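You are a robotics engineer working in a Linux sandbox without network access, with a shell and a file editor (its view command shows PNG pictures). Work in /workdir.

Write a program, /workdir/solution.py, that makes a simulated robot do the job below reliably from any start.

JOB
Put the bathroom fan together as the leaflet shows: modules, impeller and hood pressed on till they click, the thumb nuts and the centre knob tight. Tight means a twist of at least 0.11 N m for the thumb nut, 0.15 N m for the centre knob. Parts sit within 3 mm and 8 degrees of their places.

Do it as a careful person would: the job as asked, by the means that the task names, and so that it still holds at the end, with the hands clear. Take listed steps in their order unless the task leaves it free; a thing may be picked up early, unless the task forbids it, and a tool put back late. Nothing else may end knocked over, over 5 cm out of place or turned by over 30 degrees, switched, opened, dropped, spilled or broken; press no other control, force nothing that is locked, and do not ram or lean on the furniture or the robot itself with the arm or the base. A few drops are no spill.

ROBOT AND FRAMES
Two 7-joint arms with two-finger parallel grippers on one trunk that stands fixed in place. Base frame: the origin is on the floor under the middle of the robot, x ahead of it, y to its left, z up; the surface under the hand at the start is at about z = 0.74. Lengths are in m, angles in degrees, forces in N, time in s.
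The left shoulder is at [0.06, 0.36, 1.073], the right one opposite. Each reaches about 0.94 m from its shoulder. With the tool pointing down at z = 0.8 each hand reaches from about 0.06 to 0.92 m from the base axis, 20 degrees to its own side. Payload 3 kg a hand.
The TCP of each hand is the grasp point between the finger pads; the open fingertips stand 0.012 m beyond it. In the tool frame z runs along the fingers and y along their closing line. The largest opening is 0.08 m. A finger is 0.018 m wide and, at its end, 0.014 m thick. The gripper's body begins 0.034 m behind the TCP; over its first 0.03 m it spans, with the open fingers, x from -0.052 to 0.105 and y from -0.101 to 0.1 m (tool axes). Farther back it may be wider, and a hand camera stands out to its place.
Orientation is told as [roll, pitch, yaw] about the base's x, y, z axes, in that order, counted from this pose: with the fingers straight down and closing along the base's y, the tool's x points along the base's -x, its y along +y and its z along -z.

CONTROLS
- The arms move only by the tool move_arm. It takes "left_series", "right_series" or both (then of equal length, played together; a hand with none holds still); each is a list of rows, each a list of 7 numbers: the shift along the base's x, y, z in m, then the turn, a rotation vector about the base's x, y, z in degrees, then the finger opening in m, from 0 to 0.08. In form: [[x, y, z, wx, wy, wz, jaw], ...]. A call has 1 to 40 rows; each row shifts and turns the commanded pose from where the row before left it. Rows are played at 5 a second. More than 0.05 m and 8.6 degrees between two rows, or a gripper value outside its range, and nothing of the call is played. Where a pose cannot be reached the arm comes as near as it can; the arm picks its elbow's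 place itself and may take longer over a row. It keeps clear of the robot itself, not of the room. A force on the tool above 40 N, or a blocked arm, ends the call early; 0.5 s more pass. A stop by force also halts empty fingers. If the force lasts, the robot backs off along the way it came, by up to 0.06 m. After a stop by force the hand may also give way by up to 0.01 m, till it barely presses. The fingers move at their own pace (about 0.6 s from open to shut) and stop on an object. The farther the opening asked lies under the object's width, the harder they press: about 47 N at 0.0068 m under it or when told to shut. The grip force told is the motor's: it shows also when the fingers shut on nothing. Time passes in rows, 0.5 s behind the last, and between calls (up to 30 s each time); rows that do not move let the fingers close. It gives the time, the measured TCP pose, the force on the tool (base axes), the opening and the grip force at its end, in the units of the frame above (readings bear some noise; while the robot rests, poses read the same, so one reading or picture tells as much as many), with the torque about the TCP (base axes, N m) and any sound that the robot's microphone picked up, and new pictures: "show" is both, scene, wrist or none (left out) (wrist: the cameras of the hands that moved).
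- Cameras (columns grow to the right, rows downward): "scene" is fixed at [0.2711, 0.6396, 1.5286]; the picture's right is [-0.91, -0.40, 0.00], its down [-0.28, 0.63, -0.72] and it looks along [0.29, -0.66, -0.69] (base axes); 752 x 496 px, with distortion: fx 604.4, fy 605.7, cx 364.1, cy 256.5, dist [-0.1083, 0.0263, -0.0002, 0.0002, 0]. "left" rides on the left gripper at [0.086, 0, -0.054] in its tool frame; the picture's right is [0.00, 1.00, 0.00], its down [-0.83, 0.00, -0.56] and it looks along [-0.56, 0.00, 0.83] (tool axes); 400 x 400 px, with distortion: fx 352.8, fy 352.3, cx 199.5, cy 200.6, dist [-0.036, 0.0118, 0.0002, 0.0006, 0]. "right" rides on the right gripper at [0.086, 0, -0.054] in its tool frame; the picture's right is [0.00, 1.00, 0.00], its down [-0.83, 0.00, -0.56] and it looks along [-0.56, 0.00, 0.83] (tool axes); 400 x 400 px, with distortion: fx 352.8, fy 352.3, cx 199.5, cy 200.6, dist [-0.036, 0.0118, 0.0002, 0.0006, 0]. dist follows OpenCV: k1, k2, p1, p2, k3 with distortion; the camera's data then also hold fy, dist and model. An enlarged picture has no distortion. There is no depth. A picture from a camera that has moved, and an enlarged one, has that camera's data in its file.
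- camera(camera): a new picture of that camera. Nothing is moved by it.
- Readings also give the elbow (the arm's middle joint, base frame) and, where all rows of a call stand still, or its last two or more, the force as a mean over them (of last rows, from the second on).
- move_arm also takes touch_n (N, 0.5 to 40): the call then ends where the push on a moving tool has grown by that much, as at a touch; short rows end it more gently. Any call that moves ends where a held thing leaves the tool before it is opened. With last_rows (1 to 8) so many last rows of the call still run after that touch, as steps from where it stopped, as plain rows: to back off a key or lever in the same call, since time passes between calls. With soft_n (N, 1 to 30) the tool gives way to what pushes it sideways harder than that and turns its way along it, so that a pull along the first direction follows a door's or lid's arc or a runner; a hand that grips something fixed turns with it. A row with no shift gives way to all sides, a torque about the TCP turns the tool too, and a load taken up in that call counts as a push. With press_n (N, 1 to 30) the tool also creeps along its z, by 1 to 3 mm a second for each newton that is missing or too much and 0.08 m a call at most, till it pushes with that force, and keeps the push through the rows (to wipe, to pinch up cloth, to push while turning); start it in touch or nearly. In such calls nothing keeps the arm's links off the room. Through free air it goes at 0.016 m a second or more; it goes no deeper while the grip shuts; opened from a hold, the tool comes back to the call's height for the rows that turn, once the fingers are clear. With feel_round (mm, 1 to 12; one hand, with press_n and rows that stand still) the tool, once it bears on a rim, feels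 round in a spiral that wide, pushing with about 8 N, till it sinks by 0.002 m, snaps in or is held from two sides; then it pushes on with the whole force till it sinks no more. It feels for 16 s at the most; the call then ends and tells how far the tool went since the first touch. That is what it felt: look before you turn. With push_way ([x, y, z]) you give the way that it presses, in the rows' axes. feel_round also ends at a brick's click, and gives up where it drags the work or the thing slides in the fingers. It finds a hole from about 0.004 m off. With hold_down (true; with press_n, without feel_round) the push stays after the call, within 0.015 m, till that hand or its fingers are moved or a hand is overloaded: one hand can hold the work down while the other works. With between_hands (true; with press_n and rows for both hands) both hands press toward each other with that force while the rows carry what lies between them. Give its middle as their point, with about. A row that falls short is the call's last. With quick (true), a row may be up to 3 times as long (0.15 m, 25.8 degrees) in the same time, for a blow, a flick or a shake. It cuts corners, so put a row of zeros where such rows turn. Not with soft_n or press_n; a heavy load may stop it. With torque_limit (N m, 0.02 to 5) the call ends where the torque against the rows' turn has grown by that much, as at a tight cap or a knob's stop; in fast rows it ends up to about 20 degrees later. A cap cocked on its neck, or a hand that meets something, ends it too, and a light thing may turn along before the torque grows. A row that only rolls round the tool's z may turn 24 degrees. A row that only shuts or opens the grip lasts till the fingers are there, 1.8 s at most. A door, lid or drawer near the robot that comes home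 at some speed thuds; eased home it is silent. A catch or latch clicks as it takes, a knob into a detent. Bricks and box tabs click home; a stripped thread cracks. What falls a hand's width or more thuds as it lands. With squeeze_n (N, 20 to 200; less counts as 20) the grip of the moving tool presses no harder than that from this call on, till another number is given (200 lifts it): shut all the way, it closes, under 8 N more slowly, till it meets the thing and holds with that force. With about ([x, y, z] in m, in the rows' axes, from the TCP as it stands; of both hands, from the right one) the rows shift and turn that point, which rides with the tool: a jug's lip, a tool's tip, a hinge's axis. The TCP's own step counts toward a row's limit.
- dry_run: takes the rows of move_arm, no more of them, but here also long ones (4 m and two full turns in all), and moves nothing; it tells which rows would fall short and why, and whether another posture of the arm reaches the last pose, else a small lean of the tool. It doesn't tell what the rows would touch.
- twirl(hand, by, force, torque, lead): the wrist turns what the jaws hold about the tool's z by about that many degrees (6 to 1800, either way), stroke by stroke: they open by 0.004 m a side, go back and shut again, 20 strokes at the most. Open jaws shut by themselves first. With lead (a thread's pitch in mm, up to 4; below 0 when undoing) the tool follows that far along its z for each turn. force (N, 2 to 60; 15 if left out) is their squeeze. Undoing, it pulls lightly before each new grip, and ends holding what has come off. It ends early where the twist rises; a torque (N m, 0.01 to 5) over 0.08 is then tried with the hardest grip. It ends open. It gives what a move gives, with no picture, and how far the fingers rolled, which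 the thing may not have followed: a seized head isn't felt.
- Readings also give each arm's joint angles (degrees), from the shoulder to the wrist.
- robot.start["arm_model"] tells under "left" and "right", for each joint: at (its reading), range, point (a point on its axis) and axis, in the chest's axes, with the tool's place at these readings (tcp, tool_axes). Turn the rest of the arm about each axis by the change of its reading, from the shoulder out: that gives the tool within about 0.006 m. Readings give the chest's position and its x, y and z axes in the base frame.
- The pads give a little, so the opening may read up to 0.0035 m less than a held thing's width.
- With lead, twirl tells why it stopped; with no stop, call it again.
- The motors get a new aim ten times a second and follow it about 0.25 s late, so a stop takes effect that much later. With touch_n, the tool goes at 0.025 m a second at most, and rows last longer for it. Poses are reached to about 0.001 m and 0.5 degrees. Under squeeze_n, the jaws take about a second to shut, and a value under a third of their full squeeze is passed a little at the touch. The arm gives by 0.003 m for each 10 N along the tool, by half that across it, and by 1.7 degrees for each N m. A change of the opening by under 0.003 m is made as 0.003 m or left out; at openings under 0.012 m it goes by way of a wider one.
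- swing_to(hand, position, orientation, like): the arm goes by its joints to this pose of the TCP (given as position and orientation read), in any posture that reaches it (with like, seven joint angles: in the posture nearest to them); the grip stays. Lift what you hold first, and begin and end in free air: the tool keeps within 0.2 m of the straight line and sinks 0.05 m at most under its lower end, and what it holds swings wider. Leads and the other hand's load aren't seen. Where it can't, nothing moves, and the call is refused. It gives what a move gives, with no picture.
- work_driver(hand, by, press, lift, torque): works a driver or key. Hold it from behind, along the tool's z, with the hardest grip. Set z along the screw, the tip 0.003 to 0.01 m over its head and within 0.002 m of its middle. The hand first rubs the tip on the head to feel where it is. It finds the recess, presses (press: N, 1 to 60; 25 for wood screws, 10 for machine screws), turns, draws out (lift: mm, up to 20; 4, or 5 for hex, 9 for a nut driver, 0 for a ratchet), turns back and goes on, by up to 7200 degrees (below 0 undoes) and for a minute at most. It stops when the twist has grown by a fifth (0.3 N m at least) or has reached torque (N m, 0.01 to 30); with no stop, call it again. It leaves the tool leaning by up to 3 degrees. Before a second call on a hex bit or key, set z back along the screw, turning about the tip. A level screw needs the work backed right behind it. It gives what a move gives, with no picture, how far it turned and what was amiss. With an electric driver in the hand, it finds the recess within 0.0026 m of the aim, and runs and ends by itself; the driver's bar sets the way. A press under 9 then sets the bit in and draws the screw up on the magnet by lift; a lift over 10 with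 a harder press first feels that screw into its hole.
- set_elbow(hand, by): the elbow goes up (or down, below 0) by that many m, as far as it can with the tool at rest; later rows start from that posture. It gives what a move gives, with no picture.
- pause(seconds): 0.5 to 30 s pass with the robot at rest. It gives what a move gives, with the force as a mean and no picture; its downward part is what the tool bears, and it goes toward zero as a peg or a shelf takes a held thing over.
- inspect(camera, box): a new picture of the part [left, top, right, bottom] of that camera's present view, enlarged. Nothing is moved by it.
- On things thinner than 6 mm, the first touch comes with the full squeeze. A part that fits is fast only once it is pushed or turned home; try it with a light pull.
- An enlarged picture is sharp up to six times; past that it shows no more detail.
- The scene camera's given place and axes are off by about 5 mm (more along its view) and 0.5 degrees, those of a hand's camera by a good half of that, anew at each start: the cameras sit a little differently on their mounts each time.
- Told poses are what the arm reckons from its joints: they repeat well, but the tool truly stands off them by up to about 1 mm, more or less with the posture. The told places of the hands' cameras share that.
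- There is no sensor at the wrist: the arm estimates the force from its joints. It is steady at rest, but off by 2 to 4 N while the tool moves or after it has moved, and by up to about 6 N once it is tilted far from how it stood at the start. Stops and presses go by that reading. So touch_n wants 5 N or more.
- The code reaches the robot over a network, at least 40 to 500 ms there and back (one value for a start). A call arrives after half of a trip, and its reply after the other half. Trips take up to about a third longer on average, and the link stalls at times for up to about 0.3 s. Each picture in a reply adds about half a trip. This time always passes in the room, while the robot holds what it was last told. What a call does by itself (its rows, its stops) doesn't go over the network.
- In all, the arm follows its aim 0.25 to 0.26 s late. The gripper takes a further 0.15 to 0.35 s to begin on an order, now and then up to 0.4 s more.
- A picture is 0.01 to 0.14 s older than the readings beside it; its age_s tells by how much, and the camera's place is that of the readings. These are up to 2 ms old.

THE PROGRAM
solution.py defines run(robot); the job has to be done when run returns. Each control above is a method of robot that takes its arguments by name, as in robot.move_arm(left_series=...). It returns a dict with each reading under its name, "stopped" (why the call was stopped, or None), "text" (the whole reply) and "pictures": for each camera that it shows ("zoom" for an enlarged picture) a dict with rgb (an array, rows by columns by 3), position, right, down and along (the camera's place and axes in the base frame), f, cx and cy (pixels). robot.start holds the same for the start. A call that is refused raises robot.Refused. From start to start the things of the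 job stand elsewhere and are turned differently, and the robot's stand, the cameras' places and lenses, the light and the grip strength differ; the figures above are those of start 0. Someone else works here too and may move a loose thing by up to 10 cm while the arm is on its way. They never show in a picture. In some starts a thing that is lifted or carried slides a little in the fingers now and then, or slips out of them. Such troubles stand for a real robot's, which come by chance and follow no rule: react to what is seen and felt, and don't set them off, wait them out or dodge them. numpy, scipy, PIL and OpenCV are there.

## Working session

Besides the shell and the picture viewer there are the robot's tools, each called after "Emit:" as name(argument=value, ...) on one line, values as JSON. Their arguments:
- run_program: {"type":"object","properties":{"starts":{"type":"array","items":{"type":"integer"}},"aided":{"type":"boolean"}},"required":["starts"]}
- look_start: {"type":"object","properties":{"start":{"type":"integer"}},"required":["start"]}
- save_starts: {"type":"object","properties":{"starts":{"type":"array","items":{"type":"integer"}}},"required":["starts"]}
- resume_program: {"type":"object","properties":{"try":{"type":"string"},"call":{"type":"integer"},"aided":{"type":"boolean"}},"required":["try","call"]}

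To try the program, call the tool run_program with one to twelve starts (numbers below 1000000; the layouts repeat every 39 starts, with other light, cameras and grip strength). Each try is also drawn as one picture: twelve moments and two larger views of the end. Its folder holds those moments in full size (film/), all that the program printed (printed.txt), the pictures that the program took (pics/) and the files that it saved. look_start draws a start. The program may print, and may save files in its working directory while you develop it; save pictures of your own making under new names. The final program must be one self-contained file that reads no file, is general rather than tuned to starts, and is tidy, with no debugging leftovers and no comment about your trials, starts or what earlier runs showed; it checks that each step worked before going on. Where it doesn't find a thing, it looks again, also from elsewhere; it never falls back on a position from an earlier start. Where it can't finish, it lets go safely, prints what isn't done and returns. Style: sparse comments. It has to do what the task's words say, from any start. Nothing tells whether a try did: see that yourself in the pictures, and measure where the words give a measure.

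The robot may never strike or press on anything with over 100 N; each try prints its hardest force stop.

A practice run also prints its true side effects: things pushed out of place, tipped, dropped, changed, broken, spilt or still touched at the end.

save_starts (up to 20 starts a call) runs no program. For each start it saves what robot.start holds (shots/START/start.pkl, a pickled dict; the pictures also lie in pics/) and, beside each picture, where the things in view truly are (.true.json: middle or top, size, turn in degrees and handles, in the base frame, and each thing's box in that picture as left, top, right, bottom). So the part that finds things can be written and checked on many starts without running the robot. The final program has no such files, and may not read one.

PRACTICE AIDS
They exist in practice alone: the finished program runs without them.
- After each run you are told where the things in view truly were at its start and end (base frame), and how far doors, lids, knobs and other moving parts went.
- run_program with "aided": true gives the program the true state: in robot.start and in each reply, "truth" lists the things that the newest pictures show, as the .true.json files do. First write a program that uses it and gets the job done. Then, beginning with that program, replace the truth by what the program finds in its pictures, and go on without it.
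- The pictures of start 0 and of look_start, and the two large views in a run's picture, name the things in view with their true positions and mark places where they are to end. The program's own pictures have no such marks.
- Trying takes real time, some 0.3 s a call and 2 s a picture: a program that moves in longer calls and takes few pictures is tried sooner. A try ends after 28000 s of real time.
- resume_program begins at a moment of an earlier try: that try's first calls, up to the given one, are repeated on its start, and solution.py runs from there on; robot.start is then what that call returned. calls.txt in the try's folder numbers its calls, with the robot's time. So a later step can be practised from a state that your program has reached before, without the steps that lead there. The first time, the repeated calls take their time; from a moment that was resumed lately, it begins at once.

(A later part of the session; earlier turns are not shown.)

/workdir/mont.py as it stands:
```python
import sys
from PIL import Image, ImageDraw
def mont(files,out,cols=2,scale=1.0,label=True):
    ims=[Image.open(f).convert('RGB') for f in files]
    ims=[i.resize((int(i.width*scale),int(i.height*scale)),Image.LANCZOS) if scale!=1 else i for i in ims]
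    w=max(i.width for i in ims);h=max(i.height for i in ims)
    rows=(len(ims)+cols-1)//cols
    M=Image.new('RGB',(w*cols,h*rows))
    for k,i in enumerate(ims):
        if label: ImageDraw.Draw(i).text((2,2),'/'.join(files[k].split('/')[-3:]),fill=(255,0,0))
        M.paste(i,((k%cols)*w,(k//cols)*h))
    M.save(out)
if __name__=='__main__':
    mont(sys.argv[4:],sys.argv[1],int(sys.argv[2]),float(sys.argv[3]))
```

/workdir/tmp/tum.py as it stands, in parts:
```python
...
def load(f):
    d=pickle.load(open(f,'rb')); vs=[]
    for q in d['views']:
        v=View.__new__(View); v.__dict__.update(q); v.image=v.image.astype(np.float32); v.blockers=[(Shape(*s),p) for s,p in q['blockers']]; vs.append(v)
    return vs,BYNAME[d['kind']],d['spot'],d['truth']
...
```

View /workdir/runs/062_start1092/film.png

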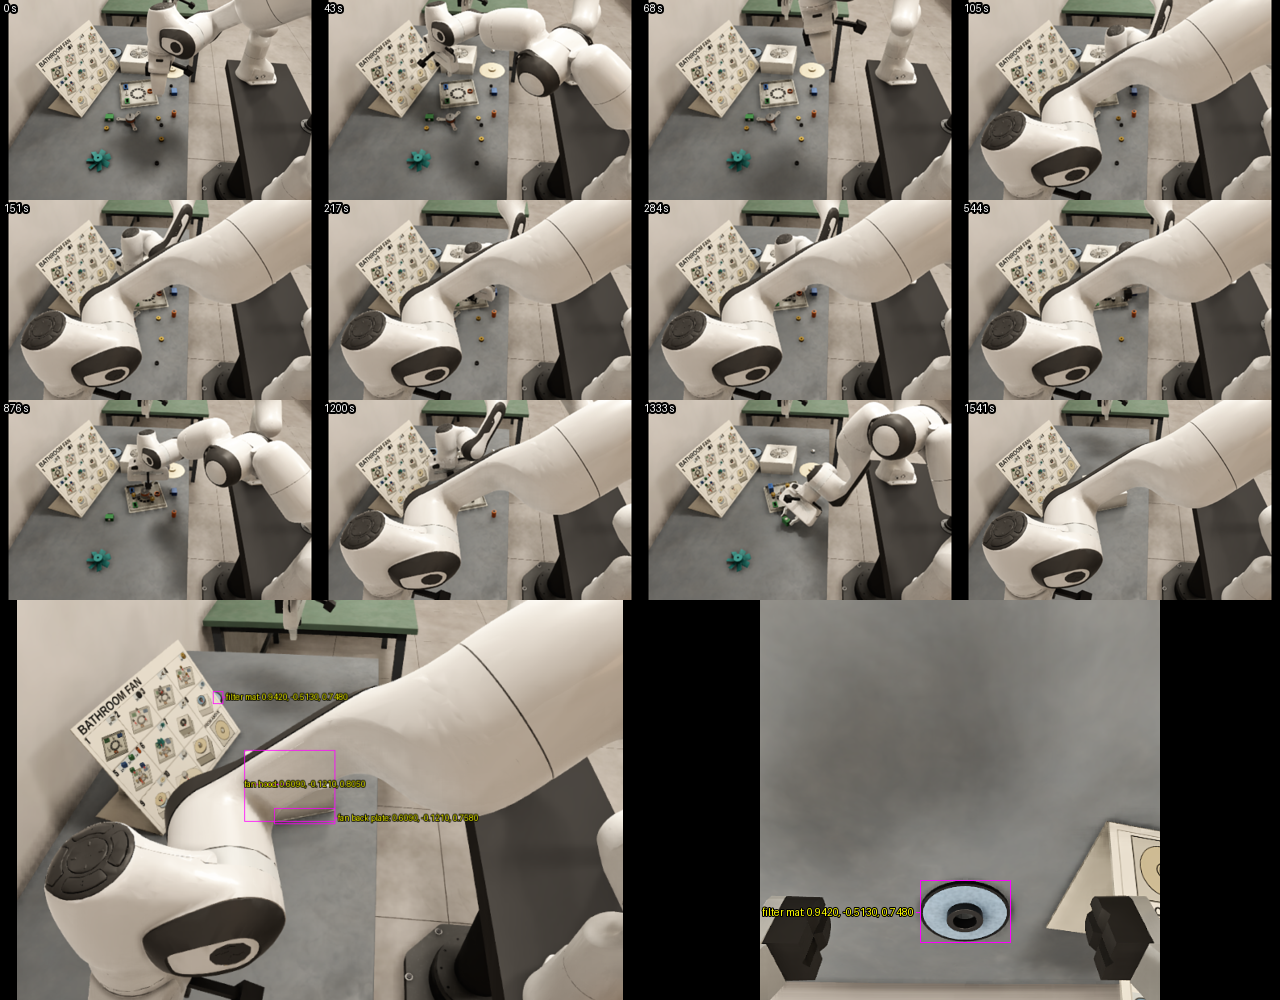

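```bash
cd /workdir; cat dev/src/50_plan.py dev/src/60_bench.py
```

```text
# ---------------------------------------------------------------- where the hands can go

@dataclass(eq=False)
class Thing:
    kind: Kind
    pose: np.ndarray
    mounted: bool = False

    @property
    def middle(self):
        return place(self.pose, self.kind.shape.middle * Z)

    @property
    def corners(self):
        return place(self.pose, self.kind.shape.corners)

    @property
    def stands(self):
        return lean(self.pose) < 2 and self.pose[2, 3] < 2

    @property
    def outline(self):
        ring = cv2.convexHull(self.corners[:, :2].astype(np.float32))[:, 0]
        sides = zip(ring, np.roll(ring, 1, 0))
        return np.vstack([np.linspace(a, b, int(norm(b - a) / 12) + 1, endpoint=False) for a, b in sides])


CELL, CORNER, CELLS = 2.0, np.array([100, -900]), np.array([600, 900])


def cells(points):
    return np.stack([(points[..., k] - CORNER[k]) / CELL for k in (0, 1)], -1).astype(np.float32)


def read(values, points):
    """What a map of the table holds at some points."""
    rows = cells(points).reshape(len(points), -1, 2)
    return cv2.remap(values, rows, None, cv2.INTER_NEAREST).reshape(points.shape[:-1])


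def solids(things):
    return [place(thing.pose, solid) for thing in things for solid in thing.kind.shape.solids]


def chart(bodies):
    """A map of the table with the height of the highest solid at each place."""
    heights = np.zeros(CELLS[::-1], np.float32)
    for solid in bodies:
        ring = cv2.convexHull(np.clip(cells(solid).round(), 0, CELLS - 1).astype(np.int32))
        x, y, width, depth = cv2.boundingRect(ring)
        rows, columns = np.nonzero(cv2.fillConvexPoly(np.zeros((depth, width), np.uint8), ring - (x, y), 1))
        spots, tops = np.c_[columns + x, rows + y] * CELL + CORNER, np.full(len(rows), solid[:, 2].max())
        for face in np.unique(ConvexHull(solid).equations.round(3), axis=0):
            if 0.2 < face[2] < 1:
                tops = np.minimum(tops, -(spots @ face[:2] + face[3]) / face[2])
        heights[rows + y, columns + x] = np.maximum(heights[rows + y, columns + x], tops)
    return heights


def distances(marked):
    return cv2.distanceTransform((~marked).astype(np.uint8), cv2.DIST_L2, 5) * CELL


class Relief:
    """The heights of some things, also widened by margins."""

    def __init__(self, things):
        disc = cv2.getStructuringElement(cv2.MORPH_ELLIPSE, (7, 7))
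        self.wide = {0: chart(solids(things))}
        for narrow, margin in ((0, 6), (6, 12), (12, 60)):
            self.wide[margin] = cv2.dilate(self.wide[narrow], disc, iterations=(margin - narrow) // 6)
        self.ground = cv2.morphologyEx(self.wide[0], cv2.MORPH_OPEN, np.ones((5, 5)))

    def headroom(self, kind, middles):
        """How high a thing's middle is over what it may rest on. Studs pass through it; bulky things are hollow."""
        return middles[:, 2] - (0 if kind.bulky else read(self.ground, middles))

    def clearance(self, points, margin):
        return (points[..., 2] - read(self.wide[margin], points)).min(-1)

    def under_forearm(self, arm, poses):
        wrist = arm.wrist(poses)
        return self.clearance(wrist[:, None] + (arm.shoulder - wrist)[:, None] * [[0], [0.1], [0.2]], 60) - 55

    def costs(self, arm, poses, opening):
        """How awkward some hand poses are; infinite for those that are out of reach or in something."""
        stretch, swing = arm.stretch(poses), np.abs(arm.yaw(poses) - arm.middle_yaw(poses))
        across = -arm.sign * poses[:, 1, 3]
        cost = (lean(poses @ DOWN) / 7) ** 2 + excess(stretch, 670) / 2 + swing / 60 + excess(across, 60) / 10
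        cramp = 300 - apart(arm.wrist(poses), arm.shoulder)
        cost += excess(cramp, 0) / 2 + arm.dislike(poses)
        cost[(stretch > STRETCH) | (swing > SWING) | (across > 240) | (cramp > 70)] = np.inf
        for points, margin, room, price in ((np.vstack(fingers(opening)), 0, 0.5, np.inf), (BODY, 6, 4, np.inf),
                                            (np.vstack(fingers(opening + 12)), 6, 0.5, 12), (BODY, 12, 9, 12)):
            left = np.flatnonzero(np.isfinite(cost))
            if len(left):
                cost[left[self.clearance(place_all(poses[left], points), margin) < room]] += price
        return np.where(self.under_forearm(arm, poses) < 0, np.inf, cost)

    def lift(self, arm, poses):
        """By how much each of some poses has to rise for the hand and its load to pass over everything."""
        points = [BODY, *fingers(max(arm.jaw, arm.gap))]
        if arm.load:
            corners = arm.load.kind.shape.corners
            points.append(place(arm.hold, lattice(*zip(corners.min(0), corners.max(0)), 14)))
        return 14 - np.minimum(self.clearance(place_all(poses, np.vstack(points)), 12), self.under_forearm(arm, poses))


def tilted(point, yaws, tilts=(-52, -46, -40, -33, -26, *range(-20, 21, 5), 26, 33)):
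    """Hand poses whose fingertips reach down to a point."""
    return np.array([tool(*point[:2], point[2] + spoke(abs(tilt)) @ (12, 9, 0), yaw, tilt)
                     for yaw in yaws for tilt in tilts])


def varied(poses, asides, ups):
    """Hand poses a little beside and above some others, as far as the pads still bite, and a cost for each."""
    bites = poses[:, :3, 3] - np.outer(spoke(lean(poses @ DOWN)) @ (12, 9, 0) - 4.5, Z)
    kept, costs = [], []
    for x, z in itertools.product(asides, ups):
        moved = shift(z=z) @ poses @ shift(x)
        local = np.einsum("ni,nij->nj", bites - moved[:, :3, 3], moved[:, :3, :3])
        kept.append(moved[(np.abs(local[:, 0]) < 9) & (local[:, 2] < 12)])
        costs += [abs(x) + z] * len(kept[-1])
    return np.vstack(kept), np.array(costs, float)


def grasps(thing):
    """Groups of hand poses that hold a thing, each with the width between the fingers."""
    kind, pose = thing.kind, thing.pose
    if lean(pose) < 6 and kind.round_grip:
        return [(tilted(place(pose, Z * (kind.grip - 12)), range(0, 360, 10)), kind.widths[0])]
    if kind.bulky:
        downhill = heading(-pose[2, :3])
        return [(pose @ tilted(Z * (kind.grip - 12), (downhill, downhill + 180)), kind.widths[0])]
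    groups = []
    for k, width in enumerate(kind.widths):
        point = place(pose, Z * (kind.grip - 12))
        if lean(pose) > 45:
            point = place(pose, Z * kind.widths[2] * (0.5 if k == 2 else 0.87)) - 6.5 * Z
        point[2] = max(point[2], thing.corners[:, 2].min() + 1.5)
        across = np.cross(pose[:3, 2], Z) if k == 0 and kind.round_grip else pose[:3, k]
        if abs(across[2]) < 0.3:
            groups.append((tilted(point, heading(across) + np.array([90, -90])), width))
    return groups


def clutches(thing):
    """Groups of hand poses that get a small thing out of an awkward place, though it may turn in them."""
    groups = []
    for yaw in range(0, 180, 15):
        across = spoke(yaw + 90)
        spans = (thing.corners - thing.middle) @ across
        point = thing.middle + across * (spans.max() + spans.min()) / 2 - 3.5 * Z
        if np.ptp(spans) < 60:
            groups.append((tilted(point, (yaw, yaw + 180), range(-30, 31, 15)), np.ptp(spans)))
    return groups


def plainest(kind, pose):
    """The plainest pose for a thing that was measured to lie so."""
    middle, axis = place(pose, kind.shape.middle * Z), pose[:3, 2]
    if not kind.period:
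        axis = -axis if kind.tumbles == 90 and axis @ (Z - 0.3 * X) < 0 else axis
        tipped = flat(*middle, heading(axis) + 90) @ turn(x=np.degrees(np.arccos(axis[2].clip(-1, 1))))
        pose = tipped @ shift(*-kind.shape.middle * Z)
    if np.abs(place(pose, kind.shape.corners) - kind.shape.corners)[:, 2].max() < 2 + kind.shape.radius / 40:
        return flat(*middle[:2], 0, heading(pose[:3, 0]))
    return pose


def raised(thing, angle):
    """A thing's pose on the table at the origin, turned towards upright by some angle."""
    axis = np.cross(thing.pose[:3, 2], Z) if 10 < lean(thing.pose) < 170 else thing.pose[:3, 0]
    tipped = Thing(thing.kind, turn(*angle * axis / norm(axis)) @ thing.pose)
    return shift(*-tipped.middle[:2], -tipped.corners[:, 2].min()) @ tipped.pose


def turns(pose, kind):
    """A pose in each of the turns that make no difference."""
    return np.array([spun(pose, a, pose[:3, 3]) for a in range(0, 360, kind.period or 15)])

# ---------------------------------------------------------------- finding, picking and carrying

Plan = namedtuple("Plan", "cost thing arm grasp width opening goal")
# How much wider than a thing the fingers open, how much of their safety margin is given up,
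# and how far aside of and above their best place they may hold it.
CRAMPS = ((12, 0, [0], [0]), (8, 0, [0, -5, 5], [0, 3]), (3.5, 0, [0, -4, 4, -7, 7], [0, 2, 4]),
          (2.5, 5, [0, -2, 2, -4, 4, -7, 7], [0, 2, 4]))
VANTAGES = ((660, -60), (520, -320), (520, 320), (430, 150), (660, 60), (430, -150), (690, 450), (690, -450))


class Bench:
    """The two arms and what is known of the things on the table."""

    def __init__(self, robot):
        self.arms = Arm(robot, "left"), Arm(robot, "right")
        self.things = []
        self.inland = None

    def all_of(self, kind):
        return [thing for thing in self.things if thing.kind is kind]

    def others(self, *but):
        return [thing for thing in self.things if thing not in but]

    def arm_for(self, point):
        return min(self.arms, key=lambda arm: apart(arm.shoulder, point))

    def use(self, arm):
        if self.arm is not arm:
            self.park()
        self.arm = arm

    def park(self):
        self.travel(tool(640, 520 * self.arm.sign, 250))
        if self.arm.wound_up:
            self.arm.unwind()

    def travel(self, goal):
        """Goes over whatever is in the way. A load is carried no higher than it has to be."""
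        arm = self.arm
        path = np.array([arm.aim, *arm.between(arm.aim, goal, 14)])
        needed = 150 + Relief(self.others(arm.load)).lift(arm, np.array([arm.drawn_in(level(p, 150)) for p in path]))
        steps = np.arange(len(path))
        away = np.abs(steps - steps[:, None])
        heights = (needed - (12 if arm.load else 3) * excess(away, 3)).max(1)
        ends = np.maximum(path[0, 2, 3] - 12 * steps, path[-1, 2, 3] - 12 * steps[::-1]) if arm.load else path[:, 2, 3]
        path = [arm.drawn_in(level(pose, z)) for pose, z in zip(path, np.maximum(heights, ends))]
        rise = arm.between(arm.aim, path[0], 30)
        arm.go(*rise, rise[-1], *path[2:-1:2], path[-1], path[-1], *arm.between(path[-1], goal, 25))

    def rise(self, by=60):
        self.arm.go(self.arm.drawn_in(shift(z=by) @ self.arm.aim), pace=30)

    # -------- looking

    def look(self, point=None, radius=None, *but):
        arm = self.arm
        picture = arm.picture(point, radius)
        blockers = [(thing.kind.shape, thing.pose) for thing in self.others(*but)]
        return View(picture, arm.mount, [*blockers, (Shape(*fingers(arm.gap)), arm.pose)])

    def look_at(self, thing, margin):
        return self.look(thing.middle, thing.kind.shape.radius + margin, thing)

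    def viewpoints(self, point, distance, tilts):
        """Free hand poses that have a point in the middle of the picture, the handiest first."""
        poses = [tool(0, 0, 0, yaw, tilt) for yaw in range(0, 360, 15) for tilt in tilts]
        poses = np.array([shift(*(point - place(pose @ CAMERA, Z * distance))) @ pose for pose in poses])
        cost = Relief(self.others(self.arm.load)).costs(self.arm, shift(z=-20) @ poses, 80)
        cost[self.arm.stretch(poses) > STRETCH - 10] = np.inf
        return poses[np.argsort(cost)[:np.isfinite(cost).sum()]]

    def overlook(self, point, distance):
        poses = self.viewpoints(point, distance, (-15, 0, 15))
        if not len(poses):
            raise Trouble("there is no place to look from")
        self.travel(poses[0])

    def walk_round(self, poses, count, swing):
        """Goes to some of the viewpoints in turn, spread over a range of directions."""
        yaws = self.arm.yaw(poses) - self.arm.yaw(poses[0])
        for wanted in np.linspace(max(yaws.min(), -swing), min(yaws.max(), swing), count):
            yield self.travel(poses[np.argmin(np.abs(yaws - wanted) + np.arange(len(poses)) / 2)])

    def see(self, thing, reach=8, least=0.45):
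        """Measures a resting thing anew. Tells whether it is still there."""
        angles = range(-6, 7, 3) if thing.kind.period or lean(thing.pose) > 10 else [0]
        poses = [spun(thing.pose, a, thing.middle) for a in angles]
        found = settle(self.look_at(thing, reach + 4), thing.kind, poses, reach)
        if found.support < least or found.seen < 12:
            return False
        thing.pose = found.pose
        return True

    def identify(self, kind, spot, reach=22):
        """The thing of a kind that rests on the table about a spot, if there is one."""
        view = self.look(spot + kind.shape.middle * Z, kind.shape.radius + reach)
        # Landmarks are sought before the calibration, when they may seem to stand higher or lower than they do.
        fits, doubt = [], 8 if kind in LANDMARKS else 0.05
        for rest in kind.rests:
            period = 360 if lying(rest) else kind.period
            for sector in np.array_split(np.arange(0, period or 1, 7.5), 1 + period // 90):
                fits.append(settle(view, kind, [flat(*spot, a) @ rest for a in sector], reach, doubt=doubt))
        scores = [found.support * found.seen / (found.seen + 10) for found in fits]
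        best = fits[np.argmax(scores)]
        thing = Thing(kind, best.pose)
        free = read(chart(solids(self.things)), thing.middle[None])[0] < thing.middle[2] - 2.5
        return thing if free and max(scores) > (0.55 if kind.bulky else 0.44) and best.seen > kind.least_seen else None

    def missing(self, kinds):
        return [kind for kind in kinds if len(self.all_of(kind)) < kind.count]

    def scan(self, kinds):
        """Looks for things that rest on the table."""
        view = self.look()
        for kind in self.missing(kinds):
            if kind is LEAFLET:
                self.find_leaflet(view)
                continue
            for spot in candidates(view, kind):
                if self.missing([kind]) and (thing := self.identify(kind, spot)):
                    self.things.append(thing)
                    view.blockers.append((kind.shape, thing.pose))

    def leads(self, kind, relief):
        """Spots in the present view, on the table or on anything, where a thing may have fallen."""
        view, ground, spots = self.look(), GRID + read(relief.ground, GRID)[..., None] * Z, []
        for spot in candidates(view, kind) + candidates(view, kind, ground) + oddities(view, kind, ground):
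            if all(norm(spot - other) > 8 for other in spots):
                spots.append(spot)
        return [spot + kind.shape.middle * Z for spot in spots]

    def rummage(self, kind):
        """Looks for a thing that may lie anyhow, and examines the likeliest finds from three sides."""
        radius, relief = kind.shape.radius + 22, Relief(self.things)
        guesses = [tumble([self.look(spot, radius)], kind, spot, relief) for spot in self.leads(kind, relief)]
        guesses = [Thing(kind, guess.pose) for guess in sorted(guesses, key=merit, reverse=True) if merit(guess) > 0]
        for _ in range(3):
            if not guesses:
                return
            spot = guesses[0].middle
            guesses = [guess for guess in guesses if norm(guess.middle - spot) > 10]
            if thing := self.examine(kind, spot, relief):
                return self.things.append(thing)

    def examine(self, kind, spot, relief):
        distance = 185 + 1.4 * kind.shape.radius
        if len(self.viewpoints(spot, distance, (0,))) < 5:
            self.use(self.arm_for(spot))
        poses = self.viewpoints(spot, distance, (-24, -12, 0, 12))
        sights = spot + ((poses @ CAMERA)[:, None, :3, 3] - spot) * np.linspace(0.05, 0.7, 60)[:, None]
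        if not len(poses) or not (clear := relief.clearance(sights, 0) > 2).any():
            return None
        views = [self.look(spot, kind.shape.radius + 22) for _ in self.walk_round(poses[clear], 3, 70)]
        found = tumble(views, kind, spot, relief)
        thing = Thing(kind, plainest(kind, found.pose))
        return thing if merit(found) > 0.24 and relief.headroom(kind, thing.middle[None])[0] > 2.5 else None

    def find_leaflet(self, view):
        for plate in self.all_of(PLATE):
            if abs(self.arm.at[1]) < 100:
                behind = [flat(*plate.middle[:2] + (290, 0), 0, a) for a in range(-21, 22, 3)]
                roughs = [snap(view, LEAFLET, [pose], 180, 20) for pose in behind]
                found = max((settle(view, LEAFLET, [rough @ shift(y=y) for y in range(-200, 201, 10)], 12, 3, 8)
                             for rough in roughs), key=merit)
                if found.support > 0.6:
                    self.things.append(Thing(LEAFLET, found.pose))

    def gather(self, kinds, fallen=False):
        """Looks from one place after another till all things of some kinds are found."""
        for yaw, height in ((0, 430), (-45, 380), (45, 380)):
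            for x, y in sorted(VANTAGES, key=lambda at: at[1] * self.arm.sign < 0):
                if self.missing(kinds):
                    self.use(self.arm_for(np.array([x, y, 0])))
                    self.travel(self.arm.drawn_in(tool(x, y, height, yaw, -14)))
                    if self.arm.wound_up:
                        self.arm.unwind()
                    if fallen:
                        self.rummage(kinds[0])
                    if self.missing(kinds):
                        self.scan(kinds)
        if self.missing(kinds):
            raise Lost("cannot find the " + ", ".join(kind.name for kind in self.missing(kinds)))

    def seek(self, thing):
        """Finds a thing that is no longer where it was."""
        self.things.remove(thing)
        for distance in (300, 400):
            if self.missing([thing.kind]):
                self.overlook(thing.middle * (1, 1, 0), distance + thing.kind.shape.radius)
                self.rummage(thing.kind)
        self.gather([thing.kind], True)

    def calibrate(self, plate):
        arm = self.arm
        views = [self.look_at(plate, 0) for _ in self.walk_round(self.viewpoints(plate.middle, 270, (0, 12)), 4, 90)]
        mount, pose, miss = calibrate(views, PLATE, plate.pose, arm.mount)
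        if miss > 0.9:
            raise Trouble(f"the {arm.side} camera's views do not agree")
        arm.mount, plate.pose = mount, pose

    def survey(self):
        self.things = []
        for arm in self.arms:
            self.use(arm)
        self.gather(LANDMARKS)
        for arm in sorted(self.arms, key=lambda arm: arm is not self.arm):
            self.use(arm)
            self.calibrate(self.all_of(PLATE)[0])
        # Before the calibration, one ring of the hood's grille may have been taken for another.
        self.things = self.others(*self.all_of(HOOD))
        with suppress(Lost):
            self.gather(KINDS)
        self.inland = distances(chart([np.vstack([thing.corners for thing in self.things])]) == 0)

    # -------- planning

    def plan(self, thing, goals, extra=0.0, most_tilt=60, cramp=0, holds=grasps):
        """The handiest way to take a thing to one of some poses, or None. The more cramp, the poorer the grip."""
        slack, risk, asides, ups = CRAMPS[cramp]
        relief, best = Relief(self.others(thing)), None
        own = Relief([thing])
        for arm, (poses, width) in itertools.product(self.arms, holds(thing)):
            poses = poses[own.clearance(place_all(poses, np.vstack([BODY, *fingers(width + 12)])), 0) > 0.5]
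            if not len(poses):
                continue
            poses, picks = varied(poses, asides, ups)
            picks += relief.costs(arm, poses, width + slack - risk) + 3.0 * (arm is not self.arm)
            picks[relief.clearance(place_all(poses, between_pads(width)), 0) < 0.5] = np.inf
            for k in np.argsort(picks):
                if picks[k] >= (best.cost if best else np.inf):
                    break
                ends = goals @ inv(thing.pose) @ poses[k]
                if lean(ends[0] @ DOWN) > most_tilt:
                    continue
                cost = picks[k] + relief.costs(arm, ends, width + 8) + extra
                cost += np.abs(arm.yaw(ends) - arm.yaw(poses[k])) / 90
                if cost.min() < (best.cost if best else np.inf):
                    best = Plan(cost.min(), thing, arm, poses[k], width, width + slack, goals[cost.argmin()])
        return best

    def open_places(self, thing, rest, towards, avoid=()):
        """Poses on free parts of the table, where the arm that works at a point reaches well, and their costs."""
        spots = block(range(300, 900, 10), range(-600, 600, 10), [0])
        radius = apart(thing.corners, thing.middle).max()
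        room = read(distances(chart([*solids(self.others(thing)), *avoid]) > 0), spots) - radius
        cost = excess(70, room) + apart(spots, thing.middle) / 20
        cost += excess(apart(spots, self.arm_for(towards).shoulder), 680) / 2
        cost[(room < 12) | (read(self.inland, spots) < min(radius, 25))] = np.inf
        goals, costs = [], []
        while len(goals) < 8 * 24 and np.isfinite(cost.min()):
            spot = spots[cost.argmin()]
            goals += [flat(*spot, a) @ rest for a in range(0, 360, 15)]
            costs += [cost.min()] * 24
            cost[apart(spots, spot) < 70] = np.inf
        if not goals:
            raise Trouble(f"there is no room to put the {thing.kind.name} down")
        return np.array(goals), np.array(costs)

    # -------- handling

    def take_hold(self, plan):
        """Grips a thing. Gives False if it turns out to lie otherwise than was planned for."""
        thing, kind, planned = plan.thing, plan.thing.kind, plan.thing.pose
        self.use(plan.arm)
        arm = self.arm
        arm.jaw = plan.opening
        self.travel(shift(z=55) @ plan.grasp)
        if arm.wound_up:
            self.park()
            self.travel(shift(z=55) @ plan.grasp)
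        if not self.see(thing):
            self.seek(thing)
            return False
        grasp = thing.pose @ inv(planned) @ plan.grasp
        if apart(grasp[:3, 3], plan.grasp[:3, 3]) > 5:
            return False
        arm.go(shift(z=55) @ grasp, grasp, touch_n=12)
        arm.grip(0, squeeze_n=kind.squeeze)
        arm.width = plan.width if thing.stands else np.clip(arm.gap + 1, min(kind.widths), plan.width)
        if not arm.holding:
            arm.shunned.append((grasp, 40))
            raise Trouble(f"the fingers did not close on the {kind.name}")
        across = arm.level_frame[:3, 1]
        thing.pose = shift(*across * (across @ (arm.at - thing.middle))) @ thing.pose
        arm.load, arm.hold = thing, inv(arm.pose) @ thing.pose
        return True

    def see_load(self):
        """Measures how the load lies in the fingers. Tells whether it was made out."""
        arm, thing, kind = self.arm, self.arm.load, self.arm.load.kind
        if not arm.holding:
            raise Trouble(f"the {kind.name} has slipped out")
        view = self.look_at(thing, 10)
        axes = arm.level_frame[:3, :3]
        if kind.soft:
            own = thing.pose[:3, :3].T @ axes
            oval = own @ np.diag((1.04, arm.gap / arm.width, 1)) @ own.T
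            kind = replace(kind, edges=np.hstack([kind.edges[:, :2] @ oval, kind.edges[:, 2:]]))
        spread, tries = (2, 0.7, 2, 0.2, 1.5, 2 if kind.period else 0), []
        angles = range(-15, 16, 3) if kind.period and kind.round_grip else [0]
        for sunk, angle in itertools.product((0, 3, 6), angles):
            start = shift(z=-sunk) @ spun(thing.pose, angle, thing.middle)
            found = fit([view], kind, start, spread, 3.0, arm.level_frame)
            tries.append((found.support + 0.1 * (sunk == 0) - 0.003 * abs(angle), found))
        found = max(tries, key=lambda pair: pair[0])[1]
        if found.support < 0.45:
            return False
        change, trust = found.pose @ inv(thing.pose), min(1, 2.5 * (found.support - 0.4))
        if found.support > 0.8 and lean(change) > 4:
            thing.pose = found.pose
        else:
            thing.pose = spun(thing.pose, trust * heading(change[:3, 0]), thing.middle)
            # The picture shows well only what lies across the line of sight. What slides, slides down.
            seen = visible(view, kind, found.pose)[0][:, 0].mean(0)
            slid = (place(found.pose, seen) - place(thing.pose, seen)) @ axes
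            across = np.cross((place(thing.pose, seen) - view.pose[:3, 3]) @ axes, Y)
            across /= norm(across)
            off = slid @ across
            doubt = np.array((0.5, 0, 8) if off < -1.2 else (4, 0, 0.5) if off > 1.5 else (0.4, 0, 0.16))
            step = off * doubt * across / (doubt @ across ** 2 + 0.16 / trust) + 0.8 * trust * slid[1] * Y
            thing.pose = shift(*axes @ step) @ thing.pose
        arm.hold = inv(arm.pose) @ thing.pose
        return True

    def let_go(self):
        arm = self.arm
        arm.play([arm.pose])
        arm.load = None
        arm.grip(arm.width + 8)
        self.rise()

    def put_down(self, goal):
        arm, thing = self.arm, self.arm.load
        self.travel(shift(z=16) @ goal @ inv(arm.hold))
        self.see_load()
        hand = goal @ inv(arm.hold)
        if lean(inv(hand) @ arm.pose) > 8:
            hand = level(arm.pose, arm.at[2] - thing.corners[:, 2].min())
        arm.feel(shift(z=-3) @ hand, 5)
        self.let_go()
        thing.pose = goal

    def plan_ferry(self, thing, towards, avoid):
        """A way to take a thing to a better place, upright or as near to that as one grip allows."""
        rests, plan = [np.eye(4)], None
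        if lean(thing.pose) > 135:
            rests = [raised(thing, 90), raised(thing, 72)]
        elif lying(thing.pose) and thing.kind.widths[-1] < thing.kind.widths[0]:
            # A squat part falls flat by itself from over half way.
            rests += [raised(thing, 75), raised(thing, 60)]
        for cramp, rest in itertools.product((0, 1), rests):
            plan = plan or self.plan(thing, *self.open_places(thing, rest, towards, avoid), cramp=cramp)
        if plan:
            return plan
        # It is moved as it lies, to where it can be taken better.
        goals, costs = self.open_places(thing, raised(thing, 0), towards, avoid)
        holds = [(inv(thing.pose) @ pose, width) for poses, width in grasps(thing) for pose in poses]
        relief = Relief(self.others(thing))
        after = [relief.costs(arm, goals @ hold, width + 30) for hold, width in holds for arm in self.arms
                 if lean(thing.pose) > 45 and place(hold, BODY)[:, 2].min() > 4]
        costs += np.min([np.full(len(goals), 500), *after], 0)
        for cramp, way in itertools.product((1, 2, 3), (grasps, clutches)):
            plan = plan or self.plan(thing, goals, costs, cramp=cramp, holds=way)
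        return plan

    def ferry(self, thing, towards, avoid=()):
        plan = self.plan_ferry(thing, towards, avoid)
        if not plan:
            raise Trouble(f"the {thing.kind.name} cannot be reached")
        if self.take_hold(plan):
            self.put_down(plan.goal)
            if abs(wrap(lean(thing.pose), 90)) > 2 or not self.see(thing, 8, 0.7):
                self.seek(thing)
```

```bash
cd /workdir; python3 mont.py tmp/m.png 4 0.4 runs/062_start1092/pics/{713,715,722,724,726,727,736,740}_zoom.png; for n in 713 715 722 724; do python3 -c "
import json;d=json.load(open('runs/062_start1092/pics/${n}_zoom.json'));print($n,{k:d[k] for k in d if k in ('position','along','f')})"; done; cat dev/src/20_models.py
```

```text
713 {'position': [0.5376, -0.2467, 1.0356], 'along': [0.2828, 0.4897, -0.8247], 'f': 362.2}
715 {'position': [0.7702, -0.5084, 0.8358], 'along': [0.7987, 0.1415, -0.5848], 'f': 369.1}
722 {'position': [0.537, -0.2461, 1.0366], 'along': [0.2805, 0.4859, -0.8278], 'f': 363.1}
724 {'position': [0.9292, -0.5019, 0.8951], 'along': [-0.2417, 0.0416, -0.9694], 'f': 441.0}

# ---------------------------------------------------------------- what the parts look like
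# An edge model has one row per sample: point, tangent, outward direction, the normals of the two
# faces that meet there (equal for a marking), and the colour by which inside exceeds outside.

BRIGHT = np.ones(3) / 3
DARK = -BRIGHT
GREEN = np.array([-0.5, 1.0, -0.5])
BLUE = np.array([-0.8, 0.0, 0.8])
WARM = -BLUE
ANY = np.zeros(3)


def samples(points, tangent, out, face, other, colour):
    return np.stack(np.broadcast_arrays(points, tangent, out, face, other, colour), 1).astype(float)


def circle(radius, z, colour, face=None, at=(0, 0), angles=None, inward=False, facing=Z):
    """A marking on a level face or, with face, the outline of a cylinder's end."""
    out = spoke(np.arange(0, 360, 7.5) if angles is None else np.asarray(angles, float))
    points, tangent = out * radius + (*at[:2], z), np.cross(Z, out)
    if face is None:
        return samples(points, tangent, -out if inward else out, facing, facing, colour)
    return samples(points, tangent, out + face, face, out, colour)


def line(a, b, out, colour, faces=(Z, Z), n=8, margin=0.12):
    a, b = np.array(a, float), np.array(b, float)
    points = a + np.outer(np.linspace(margin, 1 - margin, n), b - a)
    return samples(points, (b - a) / norm(b - a), out, *faces, colour)


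def oblong(width, depth, z, colour, face=None, at=(0, 0), n=8, margin=0.12):
    half, rows = np.array([width, depth, 0]) / 2, []
    for out in (X, Y, -X, -Y):
        middle, along = out * half + (*at[:2], z), np.cross(Z, out) * half
        kind = (out, colour, (Z, Z)) if face is None else (out + face, colour, (face, out))
        rows.append(line(middle - along, middle + along, *kind, n, margin))
    return np.vstack(rows)


def rounded(points, tangent, face, other, rounding, colour):
    """The outline of the rounded edge between two faces, in three facets."""
    rows = []
    for a in (0, 30, 60):
        first, middle, last = (face * c + other * s for c, s, _ in spoke(a + np.array([0, 15, 30])))
        rows.append(samples(points + rounding * (middle - face - other), tangent, middle, first, last, colour))
    return np.vstack(rows)


def mantle(radius, low, high, colour):
    return np.vstack([line(*(spoke(a) * radius + np.outer((low, high), Z)), spoke(a), colour,
                           (spoke(a - 8), spoke(a + 8)), int(3 + (high - low) / 4)) for a in range(0, 360, 15)])


def cylinder(radius, height, rounding, colour):
    out = spoke(np.arange(0, 360, 7.5))
    ends = [rounded(out * radius + z * Z, np.cross(Z, out), face, out, rounding, colour)
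            for z, face in ((0, -Z), (height, Z))]
    return np.vstack([*ends, mantle(radius, rounding, height - rounding, colour)])


def cuboid(xs, ys, zs, rounding, colour):
    ends, axes, rows = np.array([xs, ys, zs], float), np.eye(3), []
    for k, i, j in itertools.product(range(3), (0, 1), (0, 1)):
        u, v = (k + 1) % 3, (k + 2) % 3
        along = np.outer(np.interp(np.linspace(0.12, 0.88, 10), (0, 1), ends[k]), axes[k])
        faces = axes[u] * (2 * i - 1), axes[v] * (2 * j - 1)
        rows.append(rounded(along + axes[u] * ends[u, i] + axes[v] * ends[v, j], axes[k], *faces, rounding, colour))
    return np.vstack(rows)


STUDS = spoke(np.array([90, 210, 330])) * 55
SOCKETS = {"timer module": (-53, 57), "humidity module": (53, 57), "capacitor": (0, -61)}
PITCH = 0.8
TINTS = {"timer module": GREEN, "humidity module": BLUE}


def plate_edges():
    rows = [oblong(163.9, 163.9, 19.9, DARK, n=14), oblong(181.6, 181.6, 0.2, BRIGHT, -Z, n=10),
            circle(13.6, 15.5, WARM, Z, SOCKETS["capacitor"]),
            circle(10.55, 15.5, X, at=SOCKETS["capacitor"], inward=True)]
    for name, tint in TINTS.items():
        rows.append(oblong(25.1, 11, 13.8, DARK, at=SOCKETS[name], n=6, margin=0.2))
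        rows.append(oblong(35.7, 21.7, 13.8, tint, Z, SOCKETS[name], 7))
    for a in range(0, 360, 30):
        rows.append(circle(39.8, 4.1, DARK, angles=a + np.linspace(7, 23, 4)))
        rows.append(circle(25.95, 4.1, DARK, angles=a + np.linspace(8, 22, 3), inward=True))
        for out in (spoke(a + 90), spoke(a - 90)):
            ends = np.outer((26, 40), spoke(a)) + 1.65 * out + 4.8 * Z
            rows.append(line(*ends, out + Z, BRIGHT, (Z, out), 3, 0.25))
    return np.vstack(rows)


def plate_shape():
    walls = [place(turn(z=a), block((82, 84.5), (-84.5, 84.5), (4, 20))) for a in range(0, 360, 90)]
    studs = [drum(radius, 4, top, stud, 8) for stud in STUDS for radius, top in ((7.5, 10), (2.7, 37))]
    sockets = [block((-18, 18), (-11, 11), (4, 14)) + (*SOCKETS[name], 0) for name in TINTS]
    return Shape(block((-91, 91), (-91, 91), (0, 4)), drum(13.6, 4, 15.5, SOCKETS["capacitor"]),
                 *walls, *studs, *sockets)


def motor_edges():
    out = spoke(np.arange(0, 360, 7.5))
    rows = [circle(20.85, 35.7, ANY, Z), circle(6, 39.4, ANY, angles=range(0, 360, 15)),
            *(samples(out * 21 + z * Z, np.cross(Z, out), way, out, out, WARM) for z, way in ((18.6, -Z), (30.8, Z)))]
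    for stud in STUDS:
        a = heading(stud)
        rows.append(circle(3.25, 14.3, DARK, at=stud, angles=range(0, 360, 20)))
        rows.append(circle(9.55, 14.3, ANY, Z, stud, a + np.linspace(-115, 115, 20)))
        rows.append(circle(9.55, 14.3, BRIGHT, -Z, stud, a + np.linspace(-115, 115, 12)))
        for out in (spoke(a + 90), spoke(a - 90)):
            rows.append(line(*(np.outer((30, 48), spoke(a)) + 7.05 * out + 14.3 * Z), out + Z, ANY, (Z, out), 6))
    return np.vstack(rows)


def motor_shape():
    arms = [np.vstack([drum(9.4, 11, 14.3, stud, 8), drum(5, 11, 14.3, n=4)]) for stud in STUDS]
    return Shape(drum(21, 0, 35.7), drum(3, 35, 57.5, n=8), *arms)


def knob_edges():
    return np.vstack([circle(12.5, 14.6, ANY), circle(12.5, 14.6, ANY, Z), circle(12.6, 0.2, ANY, -Z),
                      circle(12.5, 0, ANY, facing=-Z), circle(3.3, 0, ANY, facing=-Z), mantle(12.9, 0.5, 12.5, ANY)])


def hood_edges():
    out = spoke(np.add.outer(np.arange(0, 360, 45), (12, 22.5, 33)).ravel())
    rows = [oblong(177.7, 177.7, 77.7, BRIGHT, Z, n=32, margin=0.02), mantle(3, 114, 121.5, DARK),
            samples(out * 49.6 + 77.8 * Z, np.cross(Z, out), Z - out, Z, -out, BRIGHT)]
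    for radius, side in itertools.product((22.2, 29.17, 36.14, 43.1), (out, -out)):
        rows.append(samples(out * radius + side * 1.35 + 78.1 * Z, np.cross(Z, out), Z + side, Z, side, BRIGHT))
    for a, side in itertools.product(range(0, 360, 45), (90, -90)):
        ends = np.outer((25.7, 46.6), spoke(a)) + 1.68 * spoke(a + side) + 78.1 * Z
        rows.append(line(*ends, spoke(a + side) + Z, BRIGHT, (Z, spoke(a + side)), 4, 0))
    return np.vstack(rows)


def module_edges(name):
    return np.vstack([cuboid((-18.05, 18.05), (-11, 11), (8.8, 36), 1.5, TINTS[name]),
                      cuboid((-11.9, 11.9), (-4.9, 4.9), (0, 9.1), 0.7, DARK - TINTS[name] / 2)])


def leaflet_edges():
    foot, top = np.array([-45.0, 0, 0]), np.array([148.0, 0, 265])
    face = (np.cross(top - foot, Y) / norm(top - foot),) * 2
    sides = [line(foot + 210 * out, top + 210 * out, out, BRIGHT, face, 30, 0.02) for out in (Y, -Y)]
    return np.vstack([line(foot - 210 * Y, foot + 210 * Y, foot - top, BRIGHT, face, 30, 0.02), *sides])


def leaflet_shape():
    slope = np.linspace((-45, 0), (148, 265), 7)
    return Shape(*(np.vstack([block([x], (-210, 210), (0, z)) for x, z in pair]) for pair in zip(slope, slope[1:])))


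# Tones are logarithms of brightness, red over blue and green over both, relative to the table,
# followed by how much each may vary.
TABLE_TONE = (0, 0, 0, 0.35, 0.05, 0.05)
WHITE = (0.55, 0.07, 0, 0.2, 0.06, 0.05)
STEEL = (0.22, 0.09, 0, 0.25, 0.04, 0.05)
BLACK = (-1.1, 0.05, 0, 0.45, 0.15, 0.1)


@dataclass(eq=False)
class Kind:
    name: str
    shape: Shape
    edges: np.ndarray
    patches: tuple           # the height at which they are seen, then rings: inner and outer radius, tone
    period: int = 0          # the turn after which it is the same again; 0 if round
    count: int = 1
    grip: float = 0.0        # height of the TCP on it
    widths: tuple = ()       # where it is held, along its x, y and z
    squeeze: float = 40.0
    soft: bool = False       # goes oval in the grip
    rests: tuple = (np.eye(4),)
    tumbles: int = 20        # how far a fall may tip it; 90 if it is the same either way up

    @property
    def round_grip(self):
        return self.widths[0] == self.widths[1]

    @property
    def bulky(self):
        return self.shape.radius > 45

    @property
    def least_seen(self):
        return max(20, self.shape.radius / 3)


def module(name, tone):
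    shape = Shape(block((-18, 18), (-11, 11), (8.8, 36)), block((-12, 12), (-5, 5), (0, 8.8)))
    rests = np.eye(4), shift(z=11) @ turn(x=90) @ shift(z=-22), shift(z=18) @ turn(y=90) @ shift(z=-22)
    return Kind(name, shape, module_edges(name), (18, (0, 11, tone), (32, 38, TABLE_TONE)), 180,
                grip=33, widths=(36, 22, 36), squeeze=200, rests=rests, tumbles=180)


PLATE = Kind("back plate", plate_shape(), plate_edges(),
             (4, (0, 21, WHITE), (29, 37, (-0.2, 0.07, 0, 0.35, 0.07, 0.05)), (44, 70, WHITE),
              (115, 140, TABLE_TONE)), 360)
HOOD = Kind("hood", Shape(block((-89, 89), (-89, 89), (0, 78)), drum(15, 78, 97), drum(3, 97, 122, n=8)),
            hood_edges(), (78, (22, 47, (0.15, 0.07, 0, 0.25, 0.07, 0.05)), (55, 84, WHITE), (130, 160, TABLE_TONE)),
            90, grip=95, widths=(30, 30), squeeze=200)
LEAFLET = Kind("leaflet", leaflet_shape(), leaflet_edges(), (), 360)
DISC = Kind("front disc", Shape(drum(72, 0, 3, n=24), drum(20, 3, 16)),
            np.vstack([circle(71.6, 3, BRIGHT, Z), circle(71.6, 0, WARM, -Z), circle(3.58, 16, DARK)]),
            (3, (24, 66, (0.53, 0.19, 0.03, 0.2, 0.06, 0.05)), (77, 84, TABLE_TONE)), grip=18, widths=(40, 40),
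            tumbles=50)
MAT = Kind("filter mat", Shape(drum(60, 0, 4.2, n=24), drum(24, 4, 15)),
           np.vstack([circle(60.3, 4.7, DARK, Z), circle(56.25, 4.4, BRIGHT), circle(24.1, 14.8, DARK, Z),
                      circle(24.05, 4.2, DARK, -Z)]),
           (8, (0, 21, BLACK), (30, 50, (0.3, -0.18, 0, 0.2, 0.07, 0.05))), grip=18, widths=(48, 48),
           tumbles=50)
IMPELLER = Kind("impeller", Shape(drum(17, 0, 25.3), drum(48, 0, 14.5)),
                np.vstack([circle(3.37, 24.9, DARK), circle(17, 24.9, ANY, Z)]),
                (16, (0, 38, (-0.12, -0.68, 0.38, 0.35, 0.2, 0.12))), grip=28.5, widths=(34, 34), squeeze=200,
                tumbles=60)
MOTOR = Kind("motor", motor_shape(), motor_edges(), (35, (0, 19, STEEL), (36, 46, TABLE_TONE)), 120,
             grip=28, widths=(42, 42), tumbles=40)
TIMER = module("timer module", (-0.08, -0.08, 0.52, 0.35, 0.12, 0.15))
HUMIDITY = module("humidity module", (-0.03, -0.8, 0.02, 0.35, 0.22, 0.1))
CAPACITOR = Kind("capacitor", Shape(drum(10, 0, 34)),
                 np.vstack([cylinder(10, 34, 2, WARM), circle(7, 34.2, DARK)]),
                 (22, (0, 9, (-0.15, 1.0, 0, 0.4, 0.4, 0.08)), (28, 34, TABLE_TONE)), grip=34, widths=(20, 20, 34),
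                 tumbles=180)
NUT = Kind("thumb nut", Shape(drum(10, 0, 12)),
           np.vstack([cylinder(10.1, 12, 1.1, WARM), circle(2.65, 11.6, DARK, Z)]),
           (9, (0, 8, (-0.06, 0.8, 0.22, 0.4, 0.3, 0.08)), (16, 21, TABLE_TONE)), count=3, grip=14, widths=(20, 20, 12),
           tumbles=90)
BUSH = Kind("rubber bush", Shape(drum(8, 0, 10)), cylinder(8, 10, 1.4, DARK),
            (6, (0, 6, BLACK), (14, 19, TABLE_TONE)), count=3, grip=13.5, widths=(16, 16, 10),
            squeeze=20, soft=True, tumbles=90)
KNOB = Kind("centre knob", Shape(drum(13, 0, 14.6)), knob_edges(), (15, (0, 10, STEEL), (19, 24, TABLE_TONE)),
            grip=16, widths=(26, 26, 17), tumbles=180)
LANDMARKS = (PLATE, HOOD, LEAFLET)
KINDS = (*LANDMARKS, DISC, MAT, IMPELLER, TIMER, HUMIDITY, CAPACITOR, NUT, BUSH, MOTOR, KNOB)
```

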